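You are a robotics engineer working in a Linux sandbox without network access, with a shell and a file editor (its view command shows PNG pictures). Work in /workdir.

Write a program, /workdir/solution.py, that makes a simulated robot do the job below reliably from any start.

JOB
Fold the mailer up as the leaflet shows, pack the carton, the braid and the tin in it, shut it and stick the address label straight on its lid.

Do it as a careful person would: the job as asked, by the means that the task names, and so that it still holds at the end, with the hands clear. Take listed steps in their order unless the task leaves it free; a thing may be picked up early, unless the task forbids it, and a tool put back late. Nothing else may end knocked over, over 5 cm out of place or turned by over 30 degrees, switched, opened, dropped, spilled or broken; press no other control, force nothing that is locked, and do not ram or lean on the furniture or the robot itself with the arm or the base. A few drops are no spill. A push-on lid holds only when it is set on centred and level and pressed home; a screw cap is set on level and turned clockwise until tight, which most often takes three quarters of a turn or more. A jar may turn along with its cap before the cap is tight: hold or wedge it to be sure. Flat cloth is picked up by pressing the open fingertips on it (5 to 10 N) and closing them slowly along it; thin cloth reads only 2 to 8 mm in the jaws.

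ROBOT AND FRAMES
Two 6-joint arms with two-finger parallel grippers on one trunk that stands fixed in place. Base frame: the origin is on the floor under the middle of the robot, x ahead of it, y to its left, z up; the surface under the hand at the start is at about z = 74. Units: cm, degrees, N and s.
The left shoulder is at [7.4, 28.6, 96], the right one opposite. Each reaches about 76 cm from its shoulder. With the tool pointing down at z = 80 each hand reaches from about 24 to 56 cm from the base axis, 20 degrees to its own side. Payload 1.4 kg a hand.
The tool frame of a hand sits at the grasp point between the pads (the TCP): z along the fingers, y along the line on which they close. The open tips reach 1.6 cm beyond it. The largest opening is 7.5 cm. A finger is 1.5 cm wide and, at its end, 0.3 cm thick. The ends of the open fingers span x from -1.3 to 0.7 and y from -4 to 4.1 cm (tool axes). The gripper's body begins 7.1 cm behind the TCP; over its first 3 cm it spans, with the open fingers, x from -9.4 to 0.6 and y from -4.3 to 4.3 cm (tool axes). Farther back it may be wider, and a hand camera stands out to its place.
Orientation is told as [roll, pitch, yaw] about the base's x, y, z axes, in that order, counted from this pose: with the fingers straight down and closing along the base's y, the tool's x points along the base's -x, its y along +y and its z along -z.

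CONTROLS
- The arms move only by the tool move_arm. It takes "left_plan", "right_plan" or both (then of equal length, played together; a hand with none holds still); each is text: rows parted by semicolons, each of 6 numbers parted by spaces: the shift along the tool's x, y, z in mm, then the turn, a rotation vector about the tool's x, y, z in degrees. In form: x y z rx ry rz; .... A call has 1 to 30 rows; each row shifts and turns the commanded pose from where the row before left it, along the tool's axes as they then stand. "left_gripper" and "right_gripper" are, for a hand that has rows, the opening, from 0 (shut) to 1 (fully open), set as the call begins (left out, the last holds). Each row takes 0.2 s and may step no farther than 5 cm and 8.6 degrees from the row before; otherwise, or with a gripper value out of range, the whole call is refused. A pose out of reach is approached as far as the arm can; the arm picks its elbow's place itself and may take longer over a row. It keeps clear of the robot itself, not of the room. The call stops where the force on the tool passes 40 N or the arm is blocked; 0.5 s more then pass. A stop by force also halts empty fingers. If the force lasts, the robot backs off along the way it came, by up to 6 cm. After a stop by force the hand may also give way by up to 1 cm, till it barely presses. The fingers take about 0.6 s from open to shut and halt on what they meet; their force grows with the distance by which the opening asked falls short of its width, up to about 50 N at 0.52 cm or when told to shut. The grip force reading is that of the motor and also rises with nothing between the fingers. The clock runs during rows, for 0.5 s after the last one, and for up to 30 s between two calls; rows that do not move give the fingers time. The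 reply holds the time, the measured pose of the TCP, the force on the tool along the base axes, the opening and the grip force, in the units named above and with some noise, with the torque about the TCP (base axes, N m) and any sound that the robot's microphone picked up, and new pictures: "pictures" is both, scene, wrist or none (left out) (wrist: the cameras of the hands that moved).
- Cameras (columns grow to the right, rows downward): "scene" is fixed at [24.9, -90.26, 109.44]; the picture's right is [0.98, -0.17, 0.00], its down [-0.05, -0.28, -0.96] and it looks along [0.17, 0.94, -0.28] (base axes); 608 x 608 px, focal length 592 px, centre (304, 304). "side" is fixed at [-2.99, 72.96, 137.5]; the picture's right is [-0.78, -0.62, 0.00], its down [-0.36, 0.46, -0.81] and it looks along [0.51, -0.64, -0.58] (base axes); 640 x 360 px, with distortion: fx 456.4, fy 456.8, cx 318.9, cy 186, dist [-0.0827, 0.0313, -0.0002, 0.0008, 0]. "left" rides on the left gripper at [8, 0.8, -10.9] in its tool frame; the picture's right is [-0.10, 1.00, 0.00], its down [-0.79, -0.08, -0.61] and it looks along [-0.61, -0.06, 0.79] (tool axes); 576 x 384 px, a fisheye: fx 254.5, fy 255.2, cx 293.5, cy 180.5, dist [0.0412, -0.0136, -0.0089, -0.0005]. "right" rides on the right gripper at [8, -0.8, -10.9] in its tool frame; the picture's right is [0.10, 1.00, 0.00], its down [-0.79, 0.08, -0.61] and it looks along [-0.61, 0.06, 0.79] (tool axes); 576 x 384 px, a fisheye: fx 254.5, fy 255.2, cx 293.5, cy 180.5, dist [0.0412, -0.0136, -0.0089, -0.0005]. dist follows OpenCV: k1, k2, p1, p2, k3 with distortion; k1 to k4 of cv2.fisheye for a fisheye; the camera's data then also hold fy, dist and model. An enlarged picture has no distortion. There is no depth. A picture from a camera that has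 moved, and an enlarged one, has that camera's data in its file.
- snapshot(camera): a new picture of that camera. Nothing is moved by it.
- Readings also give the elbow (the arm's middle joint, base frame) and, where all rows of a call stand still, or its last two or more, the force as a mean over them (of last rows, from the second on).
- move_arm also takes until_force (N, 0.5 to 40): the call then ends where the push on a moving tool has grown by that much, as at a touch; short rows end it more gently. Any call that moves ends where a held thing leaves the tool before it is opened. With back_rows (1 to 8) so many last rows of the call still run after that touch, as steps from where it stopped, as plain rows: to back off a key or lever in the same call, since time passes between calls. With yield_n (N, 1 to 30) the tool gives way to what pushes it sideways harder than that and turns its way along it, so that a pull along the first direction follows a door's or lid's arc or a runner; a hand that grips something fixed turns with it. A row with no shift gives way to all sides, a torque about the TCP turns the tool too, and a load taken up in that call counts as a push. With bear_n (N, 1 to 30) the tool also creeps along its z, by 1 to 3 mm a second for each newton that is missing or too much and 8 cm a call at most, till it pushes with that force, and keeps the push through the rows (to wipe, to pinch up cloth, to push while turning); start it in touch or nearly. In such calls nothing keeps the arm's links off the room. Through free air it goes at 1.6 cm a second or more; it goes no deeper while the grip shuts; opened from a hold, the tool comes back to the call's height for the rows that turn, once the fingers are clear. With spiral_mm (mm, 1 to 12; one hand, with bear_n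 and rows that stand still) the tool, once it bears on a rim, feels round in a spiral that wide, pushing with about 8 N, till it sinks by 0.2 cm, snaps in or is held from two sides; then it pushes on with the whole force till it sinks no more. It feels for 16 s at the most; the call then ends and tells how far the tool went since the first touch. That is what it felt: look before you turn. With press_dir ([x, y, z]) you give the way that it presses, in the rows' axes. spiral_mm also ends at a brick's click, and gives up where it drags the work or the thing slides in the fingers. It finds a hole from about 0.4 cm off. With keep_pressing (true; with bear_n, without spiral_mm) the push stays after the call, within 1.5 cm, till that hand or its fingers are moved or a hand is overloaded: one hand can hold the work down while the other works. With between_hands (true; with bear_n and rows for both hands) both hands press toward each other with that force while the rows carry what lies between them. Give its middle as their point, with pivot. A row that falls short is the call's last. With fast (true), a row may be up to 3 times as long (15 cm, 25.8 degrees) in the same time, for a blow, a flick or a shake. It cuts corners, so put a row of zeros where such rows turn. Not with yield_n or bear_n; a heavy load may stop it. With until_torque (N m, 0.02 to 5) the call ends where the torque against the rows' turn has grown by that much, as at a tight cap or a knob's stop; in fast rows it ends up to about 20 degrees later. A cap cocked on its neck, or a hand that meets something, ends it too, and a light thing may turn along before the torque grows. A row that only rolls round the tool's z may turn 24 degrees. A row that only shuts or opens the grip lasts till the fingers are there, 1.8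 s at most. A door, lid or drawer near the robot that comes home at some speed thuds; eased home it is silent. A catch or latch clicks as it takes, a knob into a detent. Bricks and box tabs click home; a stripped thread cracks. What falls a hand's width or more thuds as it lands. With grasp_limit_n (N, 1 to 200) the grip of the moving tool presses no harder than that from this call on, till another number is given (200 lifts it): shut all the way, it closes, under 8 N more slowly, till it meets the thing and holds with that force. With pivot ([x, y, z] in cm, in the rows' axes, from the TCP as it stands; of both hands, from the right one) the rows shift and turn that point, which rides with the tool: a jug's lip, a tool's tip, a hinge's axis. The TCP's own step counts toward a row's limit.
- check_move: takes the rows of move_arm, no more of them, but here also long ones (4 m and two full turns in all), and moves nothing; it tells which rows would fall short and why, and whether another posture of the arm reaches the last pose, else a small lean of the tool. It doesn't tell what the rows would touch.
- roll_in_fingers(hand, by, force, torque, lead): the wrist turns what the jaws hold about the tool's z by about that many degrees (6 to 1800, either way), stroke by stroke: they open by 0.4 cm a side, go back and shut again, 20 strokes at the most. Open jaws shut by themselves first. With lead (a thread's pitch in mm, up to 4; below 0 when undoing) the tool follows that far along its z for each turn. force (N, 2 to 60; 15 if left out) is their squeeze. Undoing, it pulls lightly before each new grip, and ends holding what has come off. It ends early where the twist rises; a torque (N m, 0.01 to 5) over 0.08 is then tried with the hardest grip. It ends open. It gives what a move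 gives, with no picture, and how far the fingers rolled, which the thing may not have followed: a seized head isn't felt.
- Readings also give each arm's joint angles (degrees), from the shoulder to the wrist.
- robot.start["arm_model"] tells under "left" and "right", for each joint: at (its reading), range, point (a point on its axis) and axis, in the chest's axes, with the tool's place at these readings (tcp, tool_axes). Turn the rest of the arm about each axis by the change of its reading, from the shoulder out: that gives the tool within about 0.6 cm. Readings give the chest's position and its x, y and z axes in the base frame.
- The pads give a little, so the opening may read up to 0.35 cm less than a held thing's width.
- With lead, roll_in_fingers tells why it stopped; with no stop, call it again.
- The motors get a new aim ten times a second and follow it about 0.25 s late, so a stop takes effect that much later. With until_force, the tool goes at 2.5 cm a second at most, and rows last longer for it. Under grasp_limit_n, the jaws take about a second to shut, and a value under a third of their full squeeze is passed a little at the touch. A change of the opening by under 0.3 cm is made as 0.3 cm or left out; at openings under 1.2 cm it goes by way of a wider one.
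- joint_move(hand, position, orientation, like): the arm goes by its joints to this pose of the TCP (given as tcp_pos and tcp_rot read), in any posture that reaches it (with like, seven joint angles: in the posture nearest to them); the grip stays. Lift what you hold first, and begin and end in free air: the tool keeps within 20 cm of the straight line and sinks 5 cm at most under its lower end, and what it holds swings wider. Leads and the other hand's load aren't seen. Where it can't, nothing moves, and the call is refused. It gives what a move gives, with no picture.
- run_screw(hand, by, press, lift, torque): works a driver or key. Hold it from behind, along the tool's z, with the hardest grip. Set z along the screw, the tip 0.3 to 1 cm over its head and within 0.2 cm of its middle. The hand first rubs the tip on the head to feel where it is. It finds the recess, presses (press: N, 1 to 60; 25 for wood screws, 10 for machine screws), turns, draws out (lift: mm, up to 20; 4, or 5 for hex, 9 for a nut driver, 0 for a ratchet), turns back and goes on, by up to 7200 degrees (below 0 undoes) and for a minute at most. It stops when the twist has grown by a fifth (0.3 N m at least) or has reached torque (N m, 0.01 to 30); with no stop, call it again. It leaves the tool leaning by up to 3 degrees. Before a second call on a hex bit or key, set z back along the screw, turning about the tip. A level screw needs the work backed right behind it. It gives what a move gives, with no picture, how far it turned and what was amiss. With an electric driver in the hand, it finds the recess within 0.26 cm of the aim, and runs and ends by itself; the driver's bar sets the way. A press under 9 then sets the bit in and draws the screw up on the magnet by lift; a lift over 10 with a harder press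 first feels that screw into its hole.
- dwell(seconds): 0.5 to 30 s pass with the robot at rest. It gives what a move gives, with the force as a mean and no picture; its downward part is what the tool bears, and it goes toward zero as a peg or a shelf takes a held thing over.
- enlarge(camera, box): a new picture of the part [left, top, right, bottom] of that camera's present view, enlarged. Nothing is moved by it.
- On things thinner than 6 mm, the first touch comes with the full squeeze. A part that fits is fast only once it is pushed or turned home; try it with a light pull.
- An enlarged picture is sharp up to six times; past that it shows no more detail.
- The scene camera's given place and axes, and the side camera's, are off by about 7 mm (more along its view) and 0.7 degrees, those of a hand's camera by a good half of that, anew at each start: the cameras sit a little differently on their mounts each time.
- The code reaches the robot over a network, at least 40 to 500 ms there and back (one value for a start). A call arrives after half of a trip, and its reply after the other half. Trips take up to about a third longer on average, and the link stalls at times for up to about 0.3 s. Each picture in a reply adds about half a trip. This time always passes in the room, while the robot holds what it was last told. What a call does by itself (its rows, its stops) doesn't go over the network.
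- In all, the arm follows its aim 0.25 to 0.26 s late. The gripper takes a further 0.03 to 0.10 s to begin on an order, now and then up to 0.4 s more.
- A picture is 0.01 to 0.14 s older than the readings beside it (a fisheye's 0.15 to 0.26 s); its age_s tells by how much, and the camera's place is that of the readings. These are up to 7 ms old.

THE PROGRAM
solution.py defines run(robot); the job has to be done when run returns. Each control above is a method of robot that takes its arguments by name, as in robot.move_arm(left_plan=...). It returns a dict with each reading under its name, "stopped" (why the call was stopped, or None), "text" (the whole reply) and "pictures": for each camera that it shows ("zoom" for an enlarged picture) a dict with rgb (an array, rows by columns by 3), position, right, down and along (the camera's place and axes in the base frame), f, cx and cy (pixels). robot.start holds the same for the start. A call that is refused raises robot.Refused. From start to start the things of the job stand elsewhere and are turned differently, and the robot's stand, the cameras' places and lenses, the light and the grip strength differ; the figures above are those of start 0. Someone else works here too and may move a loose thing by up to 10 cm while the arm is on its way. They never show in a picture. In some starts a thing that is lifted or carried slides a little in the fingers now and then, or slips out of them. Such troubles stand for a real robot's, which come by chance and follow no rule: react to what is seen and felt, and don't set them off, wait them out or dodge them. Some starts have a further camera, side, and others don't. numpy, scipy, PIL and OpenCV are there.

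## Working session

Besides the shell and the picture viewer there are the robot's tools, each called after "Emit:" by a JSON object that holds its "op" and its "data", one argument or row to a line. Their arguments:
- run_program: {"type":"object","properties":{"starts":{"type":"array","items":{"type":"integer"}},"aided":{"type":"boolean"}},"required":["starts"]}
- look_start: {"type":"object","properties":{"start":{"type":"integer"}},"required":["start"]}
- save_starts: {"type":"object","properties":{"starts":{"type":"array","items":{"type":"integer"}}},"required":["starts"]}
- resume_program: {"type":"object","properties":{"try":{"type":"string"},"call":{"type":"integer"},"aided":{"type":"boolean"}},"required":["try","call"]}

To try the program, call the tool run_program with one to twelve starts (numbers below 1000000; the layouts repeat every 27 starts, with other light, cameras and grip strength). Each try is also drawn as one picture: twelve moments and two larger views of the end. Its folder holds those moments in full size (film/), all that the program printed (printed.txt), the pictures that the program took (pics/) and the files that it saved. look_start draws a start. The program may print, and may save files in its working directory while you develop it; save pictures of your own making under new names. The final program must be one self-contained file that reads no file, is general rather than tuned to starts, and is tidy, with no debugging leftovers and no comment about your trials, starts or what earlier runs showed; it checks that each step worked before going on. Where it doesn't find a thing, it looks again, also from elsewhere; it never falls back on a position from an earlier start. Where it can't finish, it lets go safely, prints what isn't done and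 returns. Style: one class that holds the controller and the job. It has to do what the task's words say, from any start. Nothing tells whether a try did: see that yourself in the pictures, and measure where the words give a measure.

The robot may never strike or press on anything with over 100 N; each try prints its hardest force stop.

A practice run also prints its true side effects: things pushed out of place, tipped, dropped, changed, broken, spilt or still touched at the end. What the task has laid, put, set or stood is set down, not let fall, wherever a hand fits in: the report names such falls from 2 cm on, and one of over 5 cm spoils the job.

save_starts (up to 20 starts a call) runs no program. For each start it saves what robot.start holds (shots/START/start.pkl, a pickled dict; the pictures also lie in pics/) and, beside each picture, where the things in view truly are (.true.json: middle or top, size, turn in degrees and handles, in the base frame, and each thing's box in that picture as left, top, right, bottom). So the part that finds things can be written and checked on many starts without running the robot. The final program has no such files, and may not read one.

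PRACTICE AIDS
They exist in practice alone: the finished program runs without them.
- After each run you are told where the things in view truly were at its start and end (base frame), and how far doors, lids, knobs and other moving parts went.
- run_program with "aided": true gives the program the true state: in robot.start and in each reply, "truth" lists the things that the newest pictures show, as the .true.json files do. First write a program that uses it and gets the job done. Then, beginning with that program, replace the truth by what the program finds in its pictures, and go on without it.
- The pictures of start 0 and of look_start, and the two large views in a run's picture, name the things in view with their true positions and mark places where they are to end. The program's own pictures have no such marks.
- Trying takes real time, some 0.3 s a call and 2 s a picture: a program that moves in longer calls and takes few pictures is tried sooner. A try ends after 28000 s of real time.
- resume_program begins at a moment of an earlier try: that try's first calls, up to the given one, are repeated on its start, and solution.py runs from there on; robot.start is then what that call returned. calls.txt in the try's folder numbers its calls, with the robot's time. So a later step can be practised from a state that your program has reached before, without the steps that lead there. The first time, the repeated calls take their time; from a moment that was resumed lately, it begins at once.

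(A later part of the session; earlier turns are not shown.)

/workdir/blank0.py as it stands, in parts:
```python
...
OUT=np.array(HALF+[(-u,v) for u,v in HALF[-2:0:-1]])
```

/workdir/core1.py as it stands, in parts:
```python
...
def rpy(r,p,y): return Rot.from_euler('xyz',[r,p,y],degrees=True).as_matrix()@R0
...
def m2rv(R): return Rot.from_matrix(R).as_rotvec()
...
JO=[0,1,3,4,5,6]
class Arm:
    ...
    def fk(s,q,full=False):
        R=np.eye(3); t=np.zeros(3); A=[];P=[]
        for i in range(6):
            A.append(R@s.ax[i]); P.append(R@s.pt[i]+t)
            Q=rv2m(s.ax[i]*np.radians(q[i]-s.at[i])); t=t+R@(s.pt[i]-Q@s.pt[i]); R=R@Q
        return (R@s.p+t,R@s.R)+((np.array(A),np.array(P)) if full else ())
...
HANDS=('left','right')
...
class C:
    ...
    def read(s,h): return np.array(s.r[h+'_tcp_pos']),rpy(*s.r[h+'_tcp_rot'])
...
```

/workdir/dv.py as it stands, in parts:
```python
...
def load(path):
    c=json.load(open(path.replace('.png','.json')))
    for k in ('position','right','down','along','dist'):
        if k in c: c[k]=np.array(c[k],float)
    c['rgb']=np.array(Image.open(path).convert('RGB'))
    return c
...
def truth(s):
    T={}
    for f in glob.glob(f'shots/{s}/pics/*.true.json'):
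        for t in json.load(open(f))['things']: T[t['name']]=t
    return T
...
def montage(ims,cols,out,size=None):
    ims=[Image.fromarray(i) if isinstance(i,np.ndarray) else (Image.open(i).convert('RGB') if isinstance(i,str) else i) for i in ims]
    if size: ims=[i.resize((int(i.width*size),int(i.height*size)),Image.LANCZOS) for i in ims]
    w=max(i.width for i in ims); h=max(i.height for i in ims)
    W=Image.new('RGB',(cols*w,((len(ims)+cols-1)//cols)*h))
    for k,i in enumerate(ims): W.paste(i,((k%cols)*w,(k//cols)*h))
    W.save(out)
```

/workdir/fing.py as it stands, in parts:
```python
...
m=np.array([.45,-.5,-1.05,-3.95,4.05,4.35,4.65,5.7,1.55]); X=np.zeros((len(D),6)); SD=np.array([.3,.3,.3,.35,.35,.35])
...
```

```bash
cd /workdir; cat dv.py; echo ------; cat blank0.py; echo -----; cat fit0.py; echo ----; cat fit3.py; echo ----; cat geo.py; cat b.sh lg.sh zs.sh show.py
```

```text
"""dev helpers"""
import json,glob,pickle,numpy as np,cv2
from PIL import Image
def load(path):
    c=json.load(open(path.replace('.png','.json')))
    for k in ('position','right','down','along','dist'):
        if k in c: c[k]=np.array(c[k],float)
    c['rgb']=np.array(Image.open(path).convert('RGB'))
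    return c
def project(c,P):
    P=np.asarray(P,float); R=np.array([c['right'],c['down'],c['along']])
    q=(P-c['position'])@R.T
    fy=c.get('fy',c['f']); m=c.get('model')
    x,y,z=q[...,0],q[...,1],q[...,2]
    if m=='fisheye':
        r=np.hypot(x,y)+1e-12; th=np.arctan2(r,z); k=c['dist']; t2=th*th
        s=th*(1+t2*(k[0]+t2*(k[1]+t2*(k[2]+t2*k[3]))))/r
        a,b=x*s,y*s
    else:
        a,b=x/z,y/z
        if m=='radial':
            k=c['dist']; r2=a*a+b*b; g=1+r2*(k[0]+r2*(k[1]+r2*k[4]))
            a,b=a*g+2*k[2]*a*b+k[3]*(r2+2*a*a), b*g+k[2]*(r2+2*b*b)+2*k[3]*a*b
    return np.stack([a*c['f']+c['cx'],b*fy+c['cy']],-1)
def truth(s):
    T={}
    for f in glob.glob(f'shots/{s}/pics/*.true.json'):
        for t in json.load(open(f))['things']: T[t['name']]=t
    return T
def rect(c,centre,yaw,z,ur,vr,ppc=20):
    u=np.arange(ur[0],ur[1],1/ppc); v=np.arange(vr[1],vr[0],-1/ppc)
    U,V=np.meshgrid(u,v); a=np.radians(yaw)
    P=np.stack([centre[0]+U*np.cos(a)-V*np.sin(a),centre[1]+U*np.sin(a)+V*np.cos(a),U*0+z],-1)
    p=project(c,P).astype(np.float32)
    return cv2.remap(c['rgb'],p[...,0],p[...,1],cv2.INTER_CUBIC)
def montage(ims,cols,out,size=None):
    ims=[Image.fromarray(i) if isinstance(i,np.ndarray) else (Image.open(i).convert('RGB') if isinstance(i,str) else i) for i in ims]
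    if size: ims=[i.resize((int(i.width*size),int(i.height*size)),Image.LANCZOS) for i in ims]
    w=max(i.width for i in ims); h=max(i.height for i in ims)
    W=Image.new('RGB',(cols*w,((len(ims)+cols-1)//cols)*h))
    for k,i in enumerate(ims): W.paste(i,((k%cols)*w,(k//cols)*h))
    W.save(out)
------
import numpy as np
# half outline (u>=0) from the front notch round to the tuck's middle
HALF=[(0,-11.35),(0.55,-11.5),(0.95,-11.85),(1.1,-12.4),(8.98,-12.4),(8.98,-12.2),(11.0,-12.15),(13.65,-10.7),(13.65,-5.7),(13.4,-5.45),(9.3,-5.45),(9.3,-5.3),
(16.64,-5.3),(16.64,-4.9),(17.3,-4.9),(24.3,-4.65),(24.3,-0.9),(24.6,-0.8),(24.6,0.8),(24.3,0.9),(24.3,4.65),(17.3,4.9),(16.64,4.9),(16.64,5.3),(9.3,5.3),(9.3,5.45),
(13.4,5.45),(13.65,5.7),(13.65,10.7),(11.0,12.15),(8.98,12.2),(8.98,12.41),(8.2,12.41),(8.2,12.6),(9.6,12.85),(11,13.5),(12.7,14.9),(14.45,16.8),(14.45,19.5),(8.2,21.5),(8.2,22.33),(7.7,22.33),(7.7,27),(7.45,28),(6.7,28.75),(5.7,29),(0,29)]
OUT=np.array(HALF+[(-u,v) for u,v in HALF[-2:0:-1]])
-----
from dv import *
from blank0 import *
from scipy.spatial.transform import Rotation as Rot
from scipy import ndimage as ndi
def cardness(rgb):
    f=rgb.astype(np.float32); return (f[...,0]-f[...,2])/(f.sum(-1)+60)
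def samples(out,step=0.5):
    P=[];N=[];I=[]
    for i in range(len(out)):
        a,b=out[i],out[(i+1)%len(out)]; L=np.linalg.norm(b-a)
        if L<0.9: continue
        mid=(a+b)/2
        if abs(abs(mid[1])-5.38)<0.2 and abs(mid[0])<14 and abs(a[1]-b[1])<.3 and abs(mid[0])<12.5: continue
        n=max(1,int(L/step)); t=(b-a)/L
        for k in range(n):
            p=a+(b-a)*(k+.5)/n
            if abs(abs(p[1])-5.38)<0.2 and abs(p[0])<14: continue
            P.append(p); N.append([t[1],-t[0]]); I.append((i,(k+.5)/n))
    return np.array(P),np.array(N),np.array(I)
def moved(c,x):
    d=dict(c); R=Rot.from_rotvec(x[3:6]).as_matrix()
    d['position']=c['position']+x[:3]
    for k in ('right','down','along'): d[k]=R@c[k]
    return d
def measure(c,card,lum,P,N,L,thr):
    p=project(c,P); n=project(c,P+0.05*N)-p
    T=np.c_[-N[:,1],N[:,0],N[:,2]]; t=project(c,P+0.05*T)-p; t/=np.linalg.norm(t,axis=1)[:,None]
    nn=np.c_[t[:,1],-t[:,0]]; nn*=np.sign((nn*n).sum(1))[:,None]
    s=np.arange(-L-4,L+4.01,0.5)
    X=(p[:,None,:]+s[None,:,None]*nn[:,None,:]).astype(np.float32)
    v=cv2.remap(card,X[...,0],X[...,1],cv2.INTER_LINEAR,borderValue=np.nan); l=cv2.remap(lum,X[...,0],X[...,1],cv2.INTER_LINEAR)
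    v=np.nan_to_num(v,nan=-1); bad=v<-.9
    k=np.r_[np.ones(5),0,-np.ones(5)]/5
    g=ndi.correlate1d(v,k,axis=1); g[ndi.maximum_filter1d(bad,13,axis=1)]=0
    g[:,:8]=0; g[:,-8:]=0
    j=np.argmax(g*(1-0.3*(s/(L+1))**2),1); r=np.arange(len(p)); j=np.clip(j,1,len(s)-9)
    a,b,cc=g[r,j-1],g[r,j],g[r,j+1]; off=np.clip(0.5*(a-cc)/(a-2*b+cc-1e-9),-1,1)
    ok=(b>thr)&(l[r,j+8]>0.55*l[r,j-8])
    return p+(s[j]+0.5*off)[:,None]*nn,nn,ok
def fit(c,P,N,prior=(1,0.06)):
    card=cv2.GaussianBlur(cardness(c['rgb']),(0,0),0.7); lum=c['rgb'].astype(np.float32).mean(-1)
    x=np.zeros(6); W=np.r_[[1/prior[0]]*3,[1/prior[1]]*3]
    for L in (30,30,20,12,8,4,3,3):
        q,nn,ok=measure(moved(c,x),card,lum,P,N,L,0.06)
        if ok.sum()<10: return x,q,nn,ok,99
        for it in range(4):
            f=lambda x:((project(moved(c,x),P[ok])-q[ok])*nn[ok]).sum(1)
            r=f(x); J=np.array([(f(x+1e-5*e)-r)/1e-5 for e in np.eye(6)]).T
            sg=max(0.5,L/6); w=1/(1+(r/sg)**2)/sg**2
            x=x-np.linalg.solve((J.T*w)@J+np.diag(W**2),(J.T*w)@r+W**2*x)
    return x,q,nn,ok,np.median(np.abs(f(x)))
def world(P2,centre,yaw,z):
    a=np.radians(yaw); return np.c_[centre[0]+P2[:,0]*np.cos(a)-P2[:,1]*np.sin(a),centre[1]+P2[:,0]*np.sin(a)+P2[:,1]*np.cos(a),P2[:,0]*0+z]
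if __name__=='__main__':
    st,recs=pickle.load(open('runs/006_start7/recs.pkl','rb'))
    P2,N2,I=samples(OUT); P=world(P2,(33.7,1.6),-82,74.3); N=world(N2,(0,0),-82,0)
    ims=[]; acc=None; res=[]
    for h,m,r in recs:
        c=r['pictures'][h]
        x,q,nn,ok,e=fit(c,P,N); res.append((x,ok.sum(),e))
        print(h,np.round(x[:3],2),np.round(np.degrees(x[3:]),1),ok.sum(),round(e,2))
        im=rect(moved(c,x),(33.7,1.6),-82,74.3,(-27,27),(-15,31),25).astype(np.float32)
        ims.append(im.astype(np.uint8)[::2,::2] if 0 else im.astype(np.uint8))
    med=np.zeros_like(ims[0])
    for y in range(0,med.shape[0],50):
        S=np.array([i[y:y+50] for i in ims]).astype(np.float32); w=(S.mean(-1)>70)[...,None]
        med[y:y+50]=(S*w).sum(0)/(w.sum(0)+1e-3)
    cv2.polylines(med,[np.round(np.c_[(OUT[:,0]+27)*25,(31-OUT[:,1])*25]*16).astype(np.int32)],True,(0,255,0),1,cv2.LINE_AA,4)
    Image.fromarray(med).save('v/m.png')
----
import pickle,sys,numpy as np
from core1 import *
from scipy.optimize import least_squares
np.set_printoptions(precision=2,suppress=True,linewidth=200)
am,D=pickle.load(open('runs/006_start7/D.pkl','rb'))
arms={h:Arm(am[h],np.array([0,0,96.])) for h in D}
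def res(x):
    out=[]
    Rw=turn([0,0,1],x[32])
    for i,h in enumerate(D):
        a=arms[h]; a.cal=x[16*i:16*i+16]
        for d,cp,q,pq,p,R,F,M in D[h]:
            q,_=a.ik(p,R,q); pt,Rt=a.true(q)
            c=pt+Rt@(R.T@(cp-p)+a.cal[6:9]); dR=Rt@rv2m(np.radians(a.cal[9:12]))@R.T
            cm=Rw@(cp+d[:3]-[33.7,1.6,74])+[33.7,1.6,74]
            out+=list((c-cm)/.08)+list(np.degrees(m2rv(dR@(Rw@rv2m(d[3:])).T))/.12)
        out+=list((a.cal-np.r_[np.zeros(12),.05,.13,.35,.35])/np.r_[[1.2]*6,[.3]*3,[.3]*3,.05,.08,.2,.2])
    return np.r_[out,x[32]/.3]
r=least_squares(res,np.zeros(33),max_nfev=8); print(r.x[:16],r.x[16:32],r.x[32],r.fun.std(),sep='\n')
pickle.dump(r.x,open('cal7.pkl','wb'))
----
"""offline clearance checker (mailer frame)"""
exec(open('/workdir/core1.py').read()); exec(open('/workdir/head7.py').read())
from scipy.spatial import cKDTree
mir=lambda p:[(u,v) for u,v in p]+[(-u,v) for u,v in p[::-1]]
fl=lambda p,a,b:[(a*u,b*v) for u,v in p]
EAR=[(9,5.45),(13.4,5.45),(13.65,5.7),(13.65,10.7),(11,12.15),(9,12.2)]
PAN={'base':(None,0,0,mir([(9.33,-5.15),(9.33,5.15)])),
 'fw':('base',(0,-5.15),(-1,0),mir([(9,-5.15),(9,-12.4)])),'bw':('base',(0,5.15),(1,0),mir([(9,5.15),(9,12.41)])),
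 'lid':('bw',(0,12.41),(1,0),mir([(8.19,12.41),(8.19,22.33)])),'tuck':('lid',(0,22.33),(1,0),mir([(7.7,22.33),(7.7,27),(7.45,28),(6.7,28.75),(5.7,29)]))}
for n,g in (('r',1),('l',-1)):
    PAN[n+'fe']=('fw',(9*g,0),(0,-g),fl(EAR,g,-1)); PAN[n+'be']=('bw',(9*g,0),(0,-g),fl(EAR,g,1))
    PAN[n+'ow']=('base',(9.33*g,0),(0,-g),fl([(9.33,-5.3),(16.64,-5.3),(16.64,5.3),(9.33,5.3)],g,1))
    PAN[n+'wt']=(n+'ow',(16.64*g,0),(0,-g),fl([(16.64,-4.9),(17.3,-4.9),(17.3,4.9),(16.64,4.9)],g,1))
    PAN[n+'iw']=(n+'wt',(17.3*g,0),(0,-g),fl([(17.3,-4.9),(24.3,-4.65),(24.3,4.65),(17.3,4.9)],g,1))
    PAN[n+'wg']=('lid',(8.19*g,0),(0,-g),fl([(8.19,12.6),(9.6,12.85),(11,13.5),(12.7,14.9),(14.45,16.8),(14.45,19.5),(8.19,21.5)],g,1))
def panels(A):
    T={}
    for k,(par,o,ax,poly) in PAN.items():
        if par is None: T[k]=(np.eye(3),np.array([0,0,.15])); continue
        Q=turn([*ax,0],A.get(k,0)); o=np.array([*o,0.]); R,t=T[par]; T[k]=(R@Q,t+R@(o-Q@o))
    return T
def pdist(X,k,T):
    R,t=T[k]; Y=(X-t)@R; poly=np.array(PAN[k][3],float); a=poly; b=np.roll(poly,-1,0); d=b-a; L=(d*d).sum(1)+1e-9
    w=Y[:,None,:2]-a; s=np.clip((w*d).sum(2)/L,0,1); e=np.linalg.norm(w-s[...,None]*d,axis=2).min(1)
    cr=d[:,0]*w[...,1]-d[:,1]*w[...,0]; ins=(cr>=-1e-9).all(1)|(cr<=1e-9).all(1)
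    return np.where(ins,np.abs(Y[:,2])-.15,np.hypot(e,np.maximum(0,np.abs(Y[:,2])-.15)))
def seg(a,b,st=.3): a,b=np.array(a,float),np.array(b,float); return np.linspace(a,b,int(np.linalg.norm(b-a)/st)+2)
def finger():
    Pn=[]
    for z in np.r_[np.arange(1.55,-6.3,-.3),-6.3]:
        x0=np.interp(-z,[-1.55,2.6,4.2,5.2],[-.6,-4.3,-6.5,-9.4]); t=np.interp(-z,[-1.55,1.2,5.3],[.2,.65,2.3]); t2=.2+(t-.2)*.4
        Pn+=[seg([.7,0,z],[x0,0,z],.4),seg([.7,0,z],[.7,t,z]),seg([.7,t,z],[max(x0,-2),t,z],.4),seg([max(x0,-2),t,z],[x0,t2,z],.4)]
    return np.vstack(Pn)
FING=finger()
def boxpts(lo,hi,st=.5):
    g=np.stack(np.meshgrid(*[np.linspace(a,b,int((b-a)/st)+2) for a,b in zip(lo,hi)]),-1).reshape(-1,3)
    return g[(np.isclose(g,lo)|np.isclose(g,hi)).any(1)]
def cyl(a,b,r,st=.7):
    a,b=np.array(a,float),np.array(b,float); d=unit(b-a); u=unit(np.cross(d,[.3,.5,.81])); v=np.cross(d,u); t=np.linspace(0,6.283,int(6.283*r/st)+4)
    ring=np.cos(t)[:,None]*u+np.sin(t)[:,None]*v
    return np.vstack([(seg(a,b,st)[:,None]+r*ring).reshape(-1,3)]+[e+r*k*ring for e in (a,b) for k in (.3,.65)])
PLATE=boxpts([-9.4,-4.3,-8.7],[.7,4.3,-6.3]); BODY=cyl([-4.4,0,-8.7],[-4.4,0,-19],2.9)
ST=pickle.load(open('/workdir/shots/7/start.pkl','rb')); ARM={h:Arm(ST['arm_model'][h],np.array(ST['chest position'])) for h in HANDS}
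O=np.array([38.5,3.4,74.]); B=turn([0,0,1],-90)
def hand(h,p,R,gap=0):
    a=ARM[h]; best=None
    for q0 in (a.at,a.at*[0,1,1,1,1,0]):
        q,e=a.ik(O+B@p,B@R,q0,80)
        if best is None or e<best[1]: best=q,e
        if e<.1: break
    q,e=best; _,_,A,Pt=a.fk(q,True); A=A@B; Pt=(Pt-O)@B; y=.8*-SG[h]
    f=lambda X:p+X@R.T
    w=p+R@[-4.4,0,-16.6]; out=unit(np.cross(A[3],R[:,2])); out*=np.sign(out@(Pt[3]-Pt[2])) if abs(out@unit(Pt[3]-Pt[2]))>.1 else 1
    parts=dict(f1=f(FING+[0,gap/2,0]),f2=f(FING*[1,-1,1]-[0,gap/2,0]),plate=f(PLATE),body=f(BODY),cam=f(np.r_[boxpts([7,y-1.3,-13.5],[10,y+1.3,-10.4]),cyl([-2,0,-12],[8,y,-12],.5)]),
        motor=cyl(w,w+unit(Pt[4]-w)*8.5,2.9),wrist=cyl(w+unit(Pt[4]-w)*4,Pt[3],2.8),fore=cyl(Pt[3],Pt[2],3.5,1.5))
    return parts,q,e
def check(A,poses,lim=.6,skip=()):
    """poses: hand -> (p,R,[w],gap)"""
    T=panels(A); out=[]; H={}
    for h,ps in poses.items():
        parts,q,e=hand(h,ps[0],ps[1],ps[-1] if np.isscalar(ps[-1]) else 0); H[h]=parts; a=ARM[h]
        m=np.minimum(q-a.lim[:,0],a.lim[:,1]-q)
        if e>.1 or m.min()<4: out.append(f'{h[0]}:IK e={e:.1f} j{m.argmin()}={q[m.argmin()]:.0f}')
        for n,X in parts.items():
            if X[:,2].min()<lim and n[0]!='f': out.append(f'{h[0]}.{n}-table {X[:,2].min():.1f}')
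            Wd=O+X@B.T; d=np.hypot(np.maximum(0,Wd[:,0]-14.5),np.maximum(0,np.abs(Wd[:,2]-85.75)-2.75)).min()
            if d<4: out.append(f'{h[0]}.{n}-beam {d:.1f}')
            for k in PAN:
                d=pdist(X,k,T).min()
                if d<lim and k not in skip: out.append(f'{h[0]}.{n}-{k} {d:.1f}')
    if len(H)==2:
        d=min((cKDTree(X).query(Y)[0].min(),n,m) for n,X in H['left'].items() for m,Y in H['right'].items()); out.append('LR %.1f %s-%s'%d)
    return ', '.join(out)
def draw(A,poses,path='/workdir/v/m.png',s=7):
    T=panels(A); ims=[]
    X={h:np.vstack(list(hand(h,ps[0],ps[1],ps[-1] if np.isscalar(ps[-1]) else 0)[0].values())) for h,ps in poses.items()}
    for M,o in (([[1,0,0],[0,0,-1]],(200,300)),([[0,1,0],[0,0,-1]],(200,300)),([[1,0,0],[0,-1,0]],(200,190))):
        im=np.full((330,400,3),255,np.uint8); pr=lambda Y:np.int32(Y@np.array(M).T*s+o)
        for h,Y in X.items():
            q=pr(Y); q=q[(q[:,0]>=0)&(q[:,0]<400)&(q[:,1]>=0)&(q[:,1]<330)]; im[q[:,1],q[:,0]]=(200,0,0) if h=='left' else (0,130,0)
        for k in PAN: R,t=T[k]; cv2.polylines(im,[pr(np.c_[PAN[k][3],np.zeros(len(PAN[k][3]))]@R.T+t)],True,(0,90,220))
        ims.append(im)
    cv2.imwrite(path,np.hstack(ims))
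exec(open('/workdir/st1.py').read()); exec(open('/workdir/st2.py').read())
#!/bin/bash
# ./b.sh "stage list"
cat core1.py head7.py st1.py st2.py st3.py > solution.py; echo "def run(robot): stages(robot,[$1])" >> solution.py
#!/bin/bash
# ./lg.sh [pattern]: log of the last run (T lines, stage marks, and matching lines)
cat $(ls -d /workdir/runs/* | tail -1)/log.txt | sed -e 's/  */ /g; s/\[ /[/g; s/ \]/]/g; s/\. / /g; s/\.\]/]/g' -e 's/ t [0-9.]* / /' -e 's/aim \[[^]]*\] //; s/ rot \[[^]]*\]//' | awk -v p="${1:-NONE}" '/^ T/{if(prev!="")print prev; print; prev=""; next} /^==|ERR|real|stop|short/||$0~p{print; prev=""; next} {prev=$0}' | cut -c1-190
#!/bin/bash
# montage of the last n zoom pictures
python3 show.py ${2:-3} ${3:-.6} $(ls $(ls -d runs/* | tail -1)/pics/*.png | grep -v /000_ | grep -n zoom | cut -d: -f1 | awk '{print $1-1}' | tail -${1:-6})
#!/usr/bin/env python3
"""show.py [run] cols size idx...  : montage of the last run's pictures"""
import sys,glob,os
from dv import *
a=sys.argv[1:]
run=sorted(glob.glob('runs/*'))[-1]
if a and a[0].startswith('r'): run=glob.glob('runs/%03d_*'%int(a.pop(0)[1:]))[0]
f=[x for x in sorted(glob.glob(run+'/pics/*.png')) if not os.path.basename(x).startswith('000')]
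cols=int(a[0]); size=float(a[1]); 
if len(a)>2:
    g=[]
    for s in a[2:]:
        g+= f[slice(*[int(t) if t else None for t in s.split(':')])] if ':' in s else [f[int(s)]]
    f=g
ims=[]
for x in f:
    im=np.array(Image.open(x).convert('RGB')); im=(255*(im/255.)**0.8).astype(np.uint8); k=size*576/max(im.shape[:2]) 
    im=cv2.resize(im,None,fx=k,fy=k,interpolation=cv2.INTER_AREA); cv2.putText(im,os.path.basename(x)[:-4],(3,14),0,.45,(0,255,255)); ims.append(im)
montage(ims,cols,'v/m.png')
```

View /workdir/start0/pics/000_scene.png

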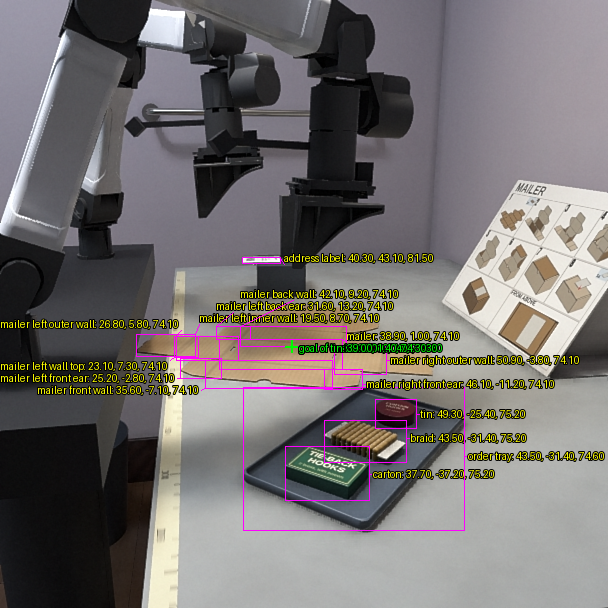

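```bash
cd /workdir; sed -i '7d' fing.py; sed -i '6d' fing.py; time python3 fing.py
```

```text
left [  8.005   0.772 -10.974] [0.045 0.034 0.017] [[-0.0973, 0.9953, 0.0], [-0.787, -0.0769, -0.6121], [-0.6092, -0.0596, 0.7908]]
right [  8.014  -0.776 -10.908] [0.054 0.048 0.018] [[0.0974, 0.9952, -0.0], [-0.7868, 0.077, -0.6124], [-0.6094, 0.0597, 0.7906]]
14 [ 0.45 -0.5  -1.05 -3.95  4.05  4.35  4.65  5.7   1.55] [-0.171  0.031  0.216 -0.05   0.292 -0.005] [0.293 0.222 0.318 0.123 0.104 0.105] 0.5606174511694646 0.8669753086419753
10 [ 3.031  1.931 -1.025 -3.095  3.999  4.372  4.648  5.773  1.33 ] [-0.053  0.031  0.048 -0.053 -0.001 -0.009] [0.308 0.245 0.389 0.146 0.113 0.142] 0.13115585356786574 0.9271604938271606
5 [ 4.34  -1.652 -0.996 -3.2    4.001  4.376  4.648  5.774  1.325] [-0.039  0.027  0.011 -0.071  0.006 -0.016] [0.312 0.253 0.414 0.181 0.174 0.161] 0.10181825811994916 0.85
3 [ 6.53  -0.386 -1.005 -3.206  4.004  4.378  4.653  5.778  1.339] [-0.04   0.02   0.017 -0.084  0.022 -0.037] [0.314 0.258 0.419 0.198 0.205 0.205] 0.09218756025030134 0.8648148148148148
3 [ 5.395  1.722 -1.047 -3.248  4.017  4.391  4.681  5.806  1.407] [-0.041  0.021  0.079 -0.082  0.034 -0.032] [0.313 0.259 0.419 0.199 0.207 0.211] 0.0892686275522194 0.8719135802469135
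2.5 [ 8.236 -0.965 -1.012 -3.194  4.     4.373  4.645  5.769  1.322] [-0.045  0.019  0.005 -0.088  0.027 -0.039] [0.313 0.261 0.421 0.203 0.21  0.222] 0.08441040479174322 0.846604938271605
[ 0.159  0.225  0.04  -0.384  0.092  0.099] [-0.317  0.275 -0.005 -0.108  0.129  0.193]
[0.019 0.047 0.025 0.111 0.105 0.158]
real	0m8.739s
user	0m5.660s
sys	0m0.556s
```

```bash
cd /workdir; python3 -c "
from dv import *
montage(['start0/pics/000_left.png','start0/pics/000_right.png'],2,'v/m.png')"; python3 -c "
import pickle
st=pickle.load(open('/workdir/shots/0/start.pkl','rb'))
print([k for k in st]); print({k:(v if k!='rgb' else v.shape) for k,v in st['pictures']['left'].items()}); print(st['arm_model']['left'])"
```

```text
['stopped', 'text', 't', 'left_tcp_pos', 'left_tcp_rot', 'left_force', 'left_torque', 'left_finger_gap', 'left_grasp_force', 'left_joint angles', 'left_elbow', 'right_tcp_pos', 'right_tcp_rot', 'right_force', 'right_torque', 'right_finger_gap', 'right_grasp_force', 'right_joint angles', 'right_elbow', 'chest position', 'chest axes', 'pictures', 'arm_model']
{'position': array([ 18.99,   4.84, 109.71]), 'right': array([ 0.1025,  0.9948, -0.0062]), 'down': array([ 0.7876, -0.0773,  0.6113]), 'along': array([ 0.6075, -0.0676, -0.7914]), 'f': 254.5, 'cx': 293.5, 'cy': 180.5, 'fy': 255.2, 'dist': array([ 0.0412, -0.0136, -0.0089, -0.0005]), 'model': 'fisheye', 'age_s': 0.219, 'rgb': (384, 576, 3)}
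{'at': [45.59, 20.31, 0.0, 78.9, 80.57, 89.64, 45.27], 'range': [[-148.0, 173.0], [-88.0, 118.0], [0.0, 0.0], [2.0, 175.0], [-88.0, 88.0], [2.0, 178.0], [-118.0, 118.0]], 'point': [[6.0, 30.0, -4.09], [7.4, 28.57, 0.0], [7.4, 28.57, 0.0], [13.81, 22.02, 24.76], [31.41, 4.06, 26.76], [34.19, 1.22, 19.37], [31.42, 4.02, 15.83]], 'axis': [[0.0, 0.0, -1.0], [0.7143, 0.6998, 0.0], [0.0, 0.0, 0.0], [0.7143, 0.6998, 0.0], [0.7143, 0.6998, 0.0], [0.6998, -0.7143, 0.0038], [0.0018, 0.0071, 1.0]], 'slides': [False, False, False, False, False, False, False], 'tcp': [27.0, 3.95, 2.74], 'tool_axes': [[-1.0, 0.0055, 0.0018], [0.0055, 1.0, -0.0072], [-0.0018, -0.0071, -1.0]]}
```

View /workdir/v/m.png

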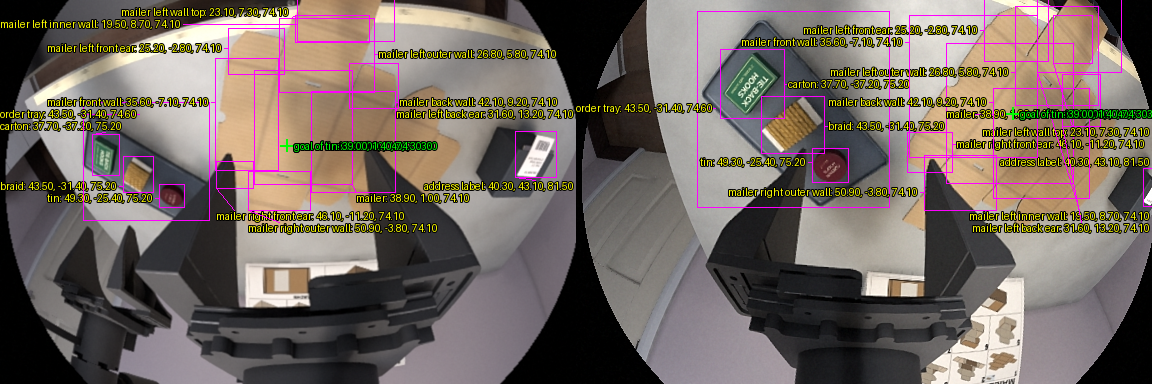

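```bash
cd /workdir
cat > t.py <<'E'
from dv import *
from blank0 import *
np.set_printoptions(precision=2,suppress=True,linewidth=200)
x=pickle.load(open('cal7.pkl','rb')); print(x[:16],x[16:32],sep='\n')
T=truth(7)
for k,t in T.items():
    if not k.startswith('mailer '): print(k,{a:b for a,b in t.items() if a not in('name','box')})
E
python3 t.py; python3 -c "
from dv import *
import glob
ims=[]
for s in (1,3,9,12,17,22): ims.append(pickle.load(open(f'shots/{s}/start.pkl','rb'))['pictures']['scene']['rgb'])
montage(ims,3,'v/m.png',.62)"
```

```text
[ 0.06  0.14 -1.46  0.88  1.24  0.79  0.15  0.14  0.23 -0.46  0.12 -0.07  0.04  0.19  0.31  0.51]
[ 1.14 -0.42 -0.94 -0.7   2.23 -1.26 -0.42  0.27  0.15  0.09  0.1  -0.12  0.05  0.17  0.47  0.43]
mailer {'centre': [33.7, 1.6, 74.1], 'size': [18.6, 10.3, 0.3], 'yaw': -82.0, 'tilt': 0, 'foot_top_z': [74.0, 74.3]}
carton {'centre': [42.6, -32.0, 75.2], 'size': [7.5, 4.8, 1.6], 'yaw': 92.0, 'tilt': 0, 'foot_top_z': [74.4, 76.0]}
braid {'centre': [34.4, -31.8, 75.2], 'size': [8.5, 4.8, 1.6], 'yaw': 85.0, 'tilt': 0, 'foot_top_z': [74.4, 76.0]}
tin {'centre': [26.1, -31.6, 75.2], 'size': [5.1, 5.1, 1.6], 'yaw': 97.0, 'tilt': 0, 'foot_top_z': [74.4, 76.0]}
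address label {'centre': [36.9, 37.2, 81.5], 'size': [6.0, 8.5, 0.0], 'yaw': -68.0, 'tilt': 0, 'foot_top_z': [81.4, 81.6]}
```

View /workdir/v/m.png

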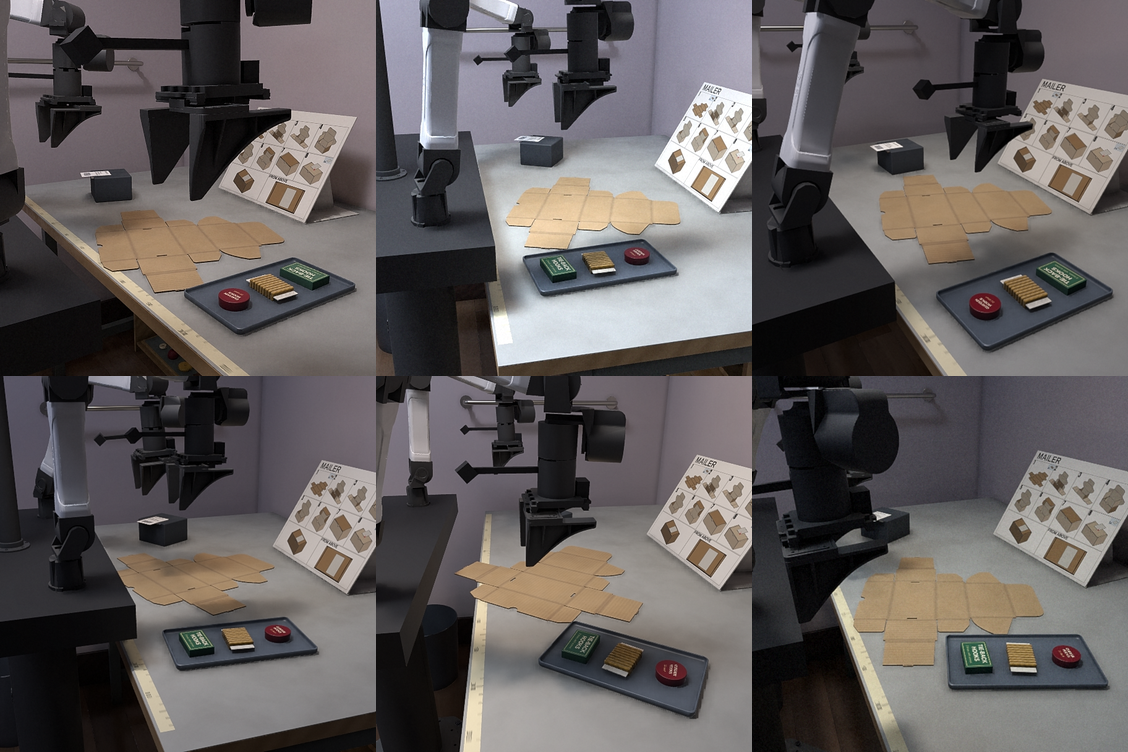

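```bash
cd /workdir; cat > t.py <<'E'
from dv import *
from blank0 import *
from scipy.spatial import cKDTree
def rot(a): a=np.radians(a); return np.array([[np.cos(a),-np.sin(a)],[np.sin(a),np.cos(a)]])
def rect_(c,sz,yaw):
    g=np.stack(np.meshgrid(np.linspace(-.5,.5,40)*sz[0],np.linspace(-.5,.5,40)*sz[1]),-1).reshape(-1,2); return g@rot(yaw).T+c[:2]
D=np.vstack([np.linspace(a,b,int(np.linalg.norm(b-a)/.4)+2) for a,b in zip(OUT,np.roll(OUT,-1,0))])
import json
for s in range(27):
    T=truth(s); m=T['mailer']; l=T.get('address label'); tr=T.get('order tray')
    if tr is None:
        cs=np.array([T[k]['centre'] for k in ('carton','braid','tin') if k in T]); d=cs[0]-cs[-1]; tr=dict(centre=cs.mean(0),yaw=np.degrees(np.arctan2(d[1],d[0]))+90)
    A=rect_(np.array(tr['centre']),(15,27),tr['yaw']); a=np.radians(l['yaw']+90)
    F=np.r_[rect_(np.array(l['centre'])[:2]+4.05*np.array([np.cos(a),np.sin(a)]),(12,11.8),l['yaw']),rect_(np.array(l['centre']),(6,8.5),l['yaw'])]
    ta,tf=cKDTree(A),cKDTree(F); out=[]
    for x in (36,38):
        ok=[y for y in np.arange(-20,20,.5) if ta.query(D@rot(-90).T+[x,y])[0].min()>1 and tf.query(D@rot(-90).T+[x,y])[0].min()>3]
        out.append((ok[0],ok[-1]) if ok else None)
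    print(s,'mailer',m['centre'][:2],m['yaw'],'tray',np.round(tr['centre'][:2],0),round(tr['yaw']),'label',l['centre'][:2],l['yaw'],[tuple(map(float,o)) if o else None for o in out])
E
python3 t.py
```

```text
0 mailer [38.9, 1.0] -22.0 tray [ 44. -31.] -45 label [40.3, 43.1] -97.0 [(2.5, 9.5), (4.5, 9.0)]
1 mailer [45.6, -3.5] -109.0 tray [ 50. -36.] 90 label [49.9, 39.5] -106.0 [(-2.5, 14.0), (-2.5, 11.5)]
2 mailer [39.3, 2.9] -25.0 tray [ 41. -28.] -116 label [38.7, 43.0] -68.0 [None, None]
3 mailer [37.0, 0.9] -111.0 tray [ 37. -33.] -85 label [35.5, 46.3] -120.0 [(1.0, 8.5), (1.0, 8.5)]
4 mailer [48.9, 12.1] -124.0 tray [ 54. -31.] -100 label [43.3, 39.3] -79.0 [(1.5, 6.5), (4.5, 5.5)]
5 mailer [40.5, 5.3] -93.0 tray [ 47. -37.] 174 label [42.0, 38.3] -115.0 [(3.0, 4.5), (3.0, 3.5)]
6 mailer [37.8, 10.0] -97.0 tray [ 45. -30.] -89 label [45.1, 37.5] -62.0 [(3.5, 6.0), (3.5, 5.5)]
7 mailer [33.7, 1.6] -82.0 tray [ 34. -32.] 89 label [36.9, 37.2] -68.0 [(1.5, 3.0), (1.5, 3.0)]
8 mailer [45.6, -2.4] -133.0 tray [ 51. -43.] -91 label [44.3, 27.4] -69.0 [(-10.0, -4.5), (-9.5, -5.5)]
9 mailer [42.6, -3.6] -108.0 tray [ 40. -42.] 91 label [44.7, 29.9] -89.0 [(-9.0, -2.5), (-9.0, -3.5)]
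10 mailer [45.7, 12.0] -77.0 tray [ 54. -25.] 261 label [49.6, 46.2] -121.0 [(7.5, 18.0), (10.0, 15.5)]
11 mailer [42.0, -1.5] -145.0 tray [ 44. -43.] -93 label [48.8, 30.5] -83.0 [(-9.0, 7.0), (-9.5, 0.5)]
12 mailer [34.4, -2.3] -75.0 tray [ 36. -41.] 266 label [37.8, 32.8] -59.0 [(-7.5, -1.0), (-7.5, -1.0)]
13 mailer [42.8, 3.0] -132.0 tray [ 43. -39.] 256 label [41.6, 35.9] -123.0 [(-3.0, 1.0), (-3.0, 0.0)]
14 mailer [50.5, 2.5] -32.0 tray [ 48. -34.] -25 label [54.5, 37.3] -85.0 [(-4.0, 13.5), (-2.0, 13.5)]
15 mailer [47.8, 5.3] -64.0 tray [ 50. -29.] 93 label [50.3, 43.8] -76.0 [(3.5, 19.5), (3.5, 19.5)]
16 mailer [43.4, -3.7] -81.0 tray [ 52. -41.] 95 label [48.0, 32.3] -116.0 [(-9.0, 5.0), (-8.5, 0.5)]
17 mailer [40.7, -9.7] -37.0 tray [ 52. -41.] -126 label [43.9, 29.1] -56.0 [(-7.5, -3.0), (-4.5, -3.5)]
18 mailer [44.4, 11.9] -68.0 tray [ 45. -24.] -92 label [40.7, 51.5] -99.0 [(9.5, 18.0), (9.5, 17.5)]
19 mailer [41.7, -7.8] -116.0 tray [ 46. -43.] 241 label [48.8, 35.8] -124.0 [(-4.5, 7.5), (-4.0, 4.5)]
20 mailer [46.2, 2.9] -68.0 tray [ 48. -36.] -94 label [50.5, 42.4] -123.0 [(-1.0, 14.0), (-1.5, 14.0)]
21 mailer [32.2, 7.2] -104.0 tray [ 40. -26.] -88 label [36.6, 43.3] -115.0 [None, None]
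22 mailer [42.3, -17.4] -111.0 tray [ 53. -47.] 249 label [44.3, 24.7] -58.0 [(-13.5, -7.0), (-9.5, -7.5)]
23 mailer [45.7, 10.2] -104.0 tray [ 49. -25.] -86 label [52.2, 45.6] -80.0 [(7.5, 19.5), (7.5, 19.5)]
24 mailer [42.9, 9.5] -86.0 tray [ 44. -30.] 106 label [46.8, 40.7] -106.0 [(2.5, 9.5), (3.0, 8.0)]
25 mailer [41.9, 16.8] -74.0 tray [ 44. -28.] 244 label [48.4, 45.2] -73.0 [(10.5, 19.5), (10.0, 15.0)]
26 mailer [34.0, -6.8] -52.0 tray [ 39. -43.] -97 label [38.8, 35.2] -108.0 [(-8.5, 0.5), (-9.0, 0.0)]
```

```bash
cd /workdir; cat > t.py <<'E'
from dv import *
exec(open('core1.py').read())
np.set_printoptions(precision=3,suppress=True,linewidth=200)
st,recs=pickle.load(open('runs/006_start7/recs.pkl','rb'))
for h in HANDS:
    a=Arm(st['arm_model'][h],np.array(st['chest position'])); A=[];B=[];E=[]
    for hh,m,r in recs:
        if hh!=h: continue
        c=r['pictures'][h]; m=m if h+'_tcp_pos' in m else r
        p,R=np.array(m[h+'_tcp_pos']),rpy(*m[h+'_tcp_rot']); pq,Rq=a.fk(np.array(m[h+'_joint angles'])[JO]); Rc=np.array([c['right'],c['down'],c['along']])
        A.append(np.r_[R.T@(c['position']-p),np.degrees(m2rv(Rc@R))]); B.append(np.r_[Rq.T@(c['position']-pq),np.degrees(m2rv(Rc@Rq))]); E.append(np.r_[p-pq,np.degrees(m2rv(R@Rq.T))])
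    for X in (A,B,E): print(h,np.mean(X,0),np.std(X,0))
for h in HANDS:
    B=[]
    for s in range(27):
        st=pickle.load(open(f'shots/{s}/start.pkl','rb')); a=Arm(st['arm_model'][h],np.array(st['chest position'])); c=st['pictures'][h]; Rc=np.array([c['right'],c['down'],c['along']])
        B.append(np.r_[a.R.T@(c['position']-a.p),np.degrees(m2rv(Rc@a.R)),st['chest position'],c['f'],st[h+'_tcp_pos']])
    print(h,np.mean(B,0),np.std(B,0),np.min(B,0)[-3:],np.max(B,0)[-3:],sep='\n')
E
python3 t.py
```

```text
left [  8.032   0.785 -10.98   28.418  31.34  -91.66 ] [0.019 0.026 0.022 0.045 0.05  0.026]
left [  8.055   0.798 -10.98   28.427  31.333 -91.649] [0.027 0.038 0.021 0.061 0.062 0.032]
left [-0.005  0.033 -0.007 -0.     0.002  0.013] [0.019 0.021 0.024 0.04  0.053 0.049]
right [  8.042  -0.82  -10.924  30.596  27.607 -81.066] [0.036 0.025 0.026 0.074 0.031 0.043]
right [  8.025  -0.808 -10.915  30.591  27.619 -81.074] [0.03  0.022 0.018 0.062 0.039 0.054]
right [ 0.001  0.025 -0.001  0.002 -0.008 -0.011] [0.015 0.021 0.02  0.05  0.043 0.04 ]
left
[  8.007   0.781 -10.973  28.451  31.37  -91.76   -0.003  -0.002  96.001 254.5    29.04   22.656  97.068]
[ 0.043  0.034  0.012  0.071  0.05   0.053  0.011  0.011  0.01   0.     2.238 18.375  1.723]
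[25.83 -2.11 95.39]
[ 34.61  53.56 101.57]
right
[  8.009  -0.774 -10.905  30.572  27.725 -81.093  -0.003  -0.002  96.001 254.5    27.119 -36.817  98.525]
[ 0.052  0.047  0.018  0.07   0.045  0.055  0.011  0.011  0.01   0.     5.019 14.862  2.513]
[ 16.56 -59.9   95.55]
[ 36.61  -8.94 102.46]
```

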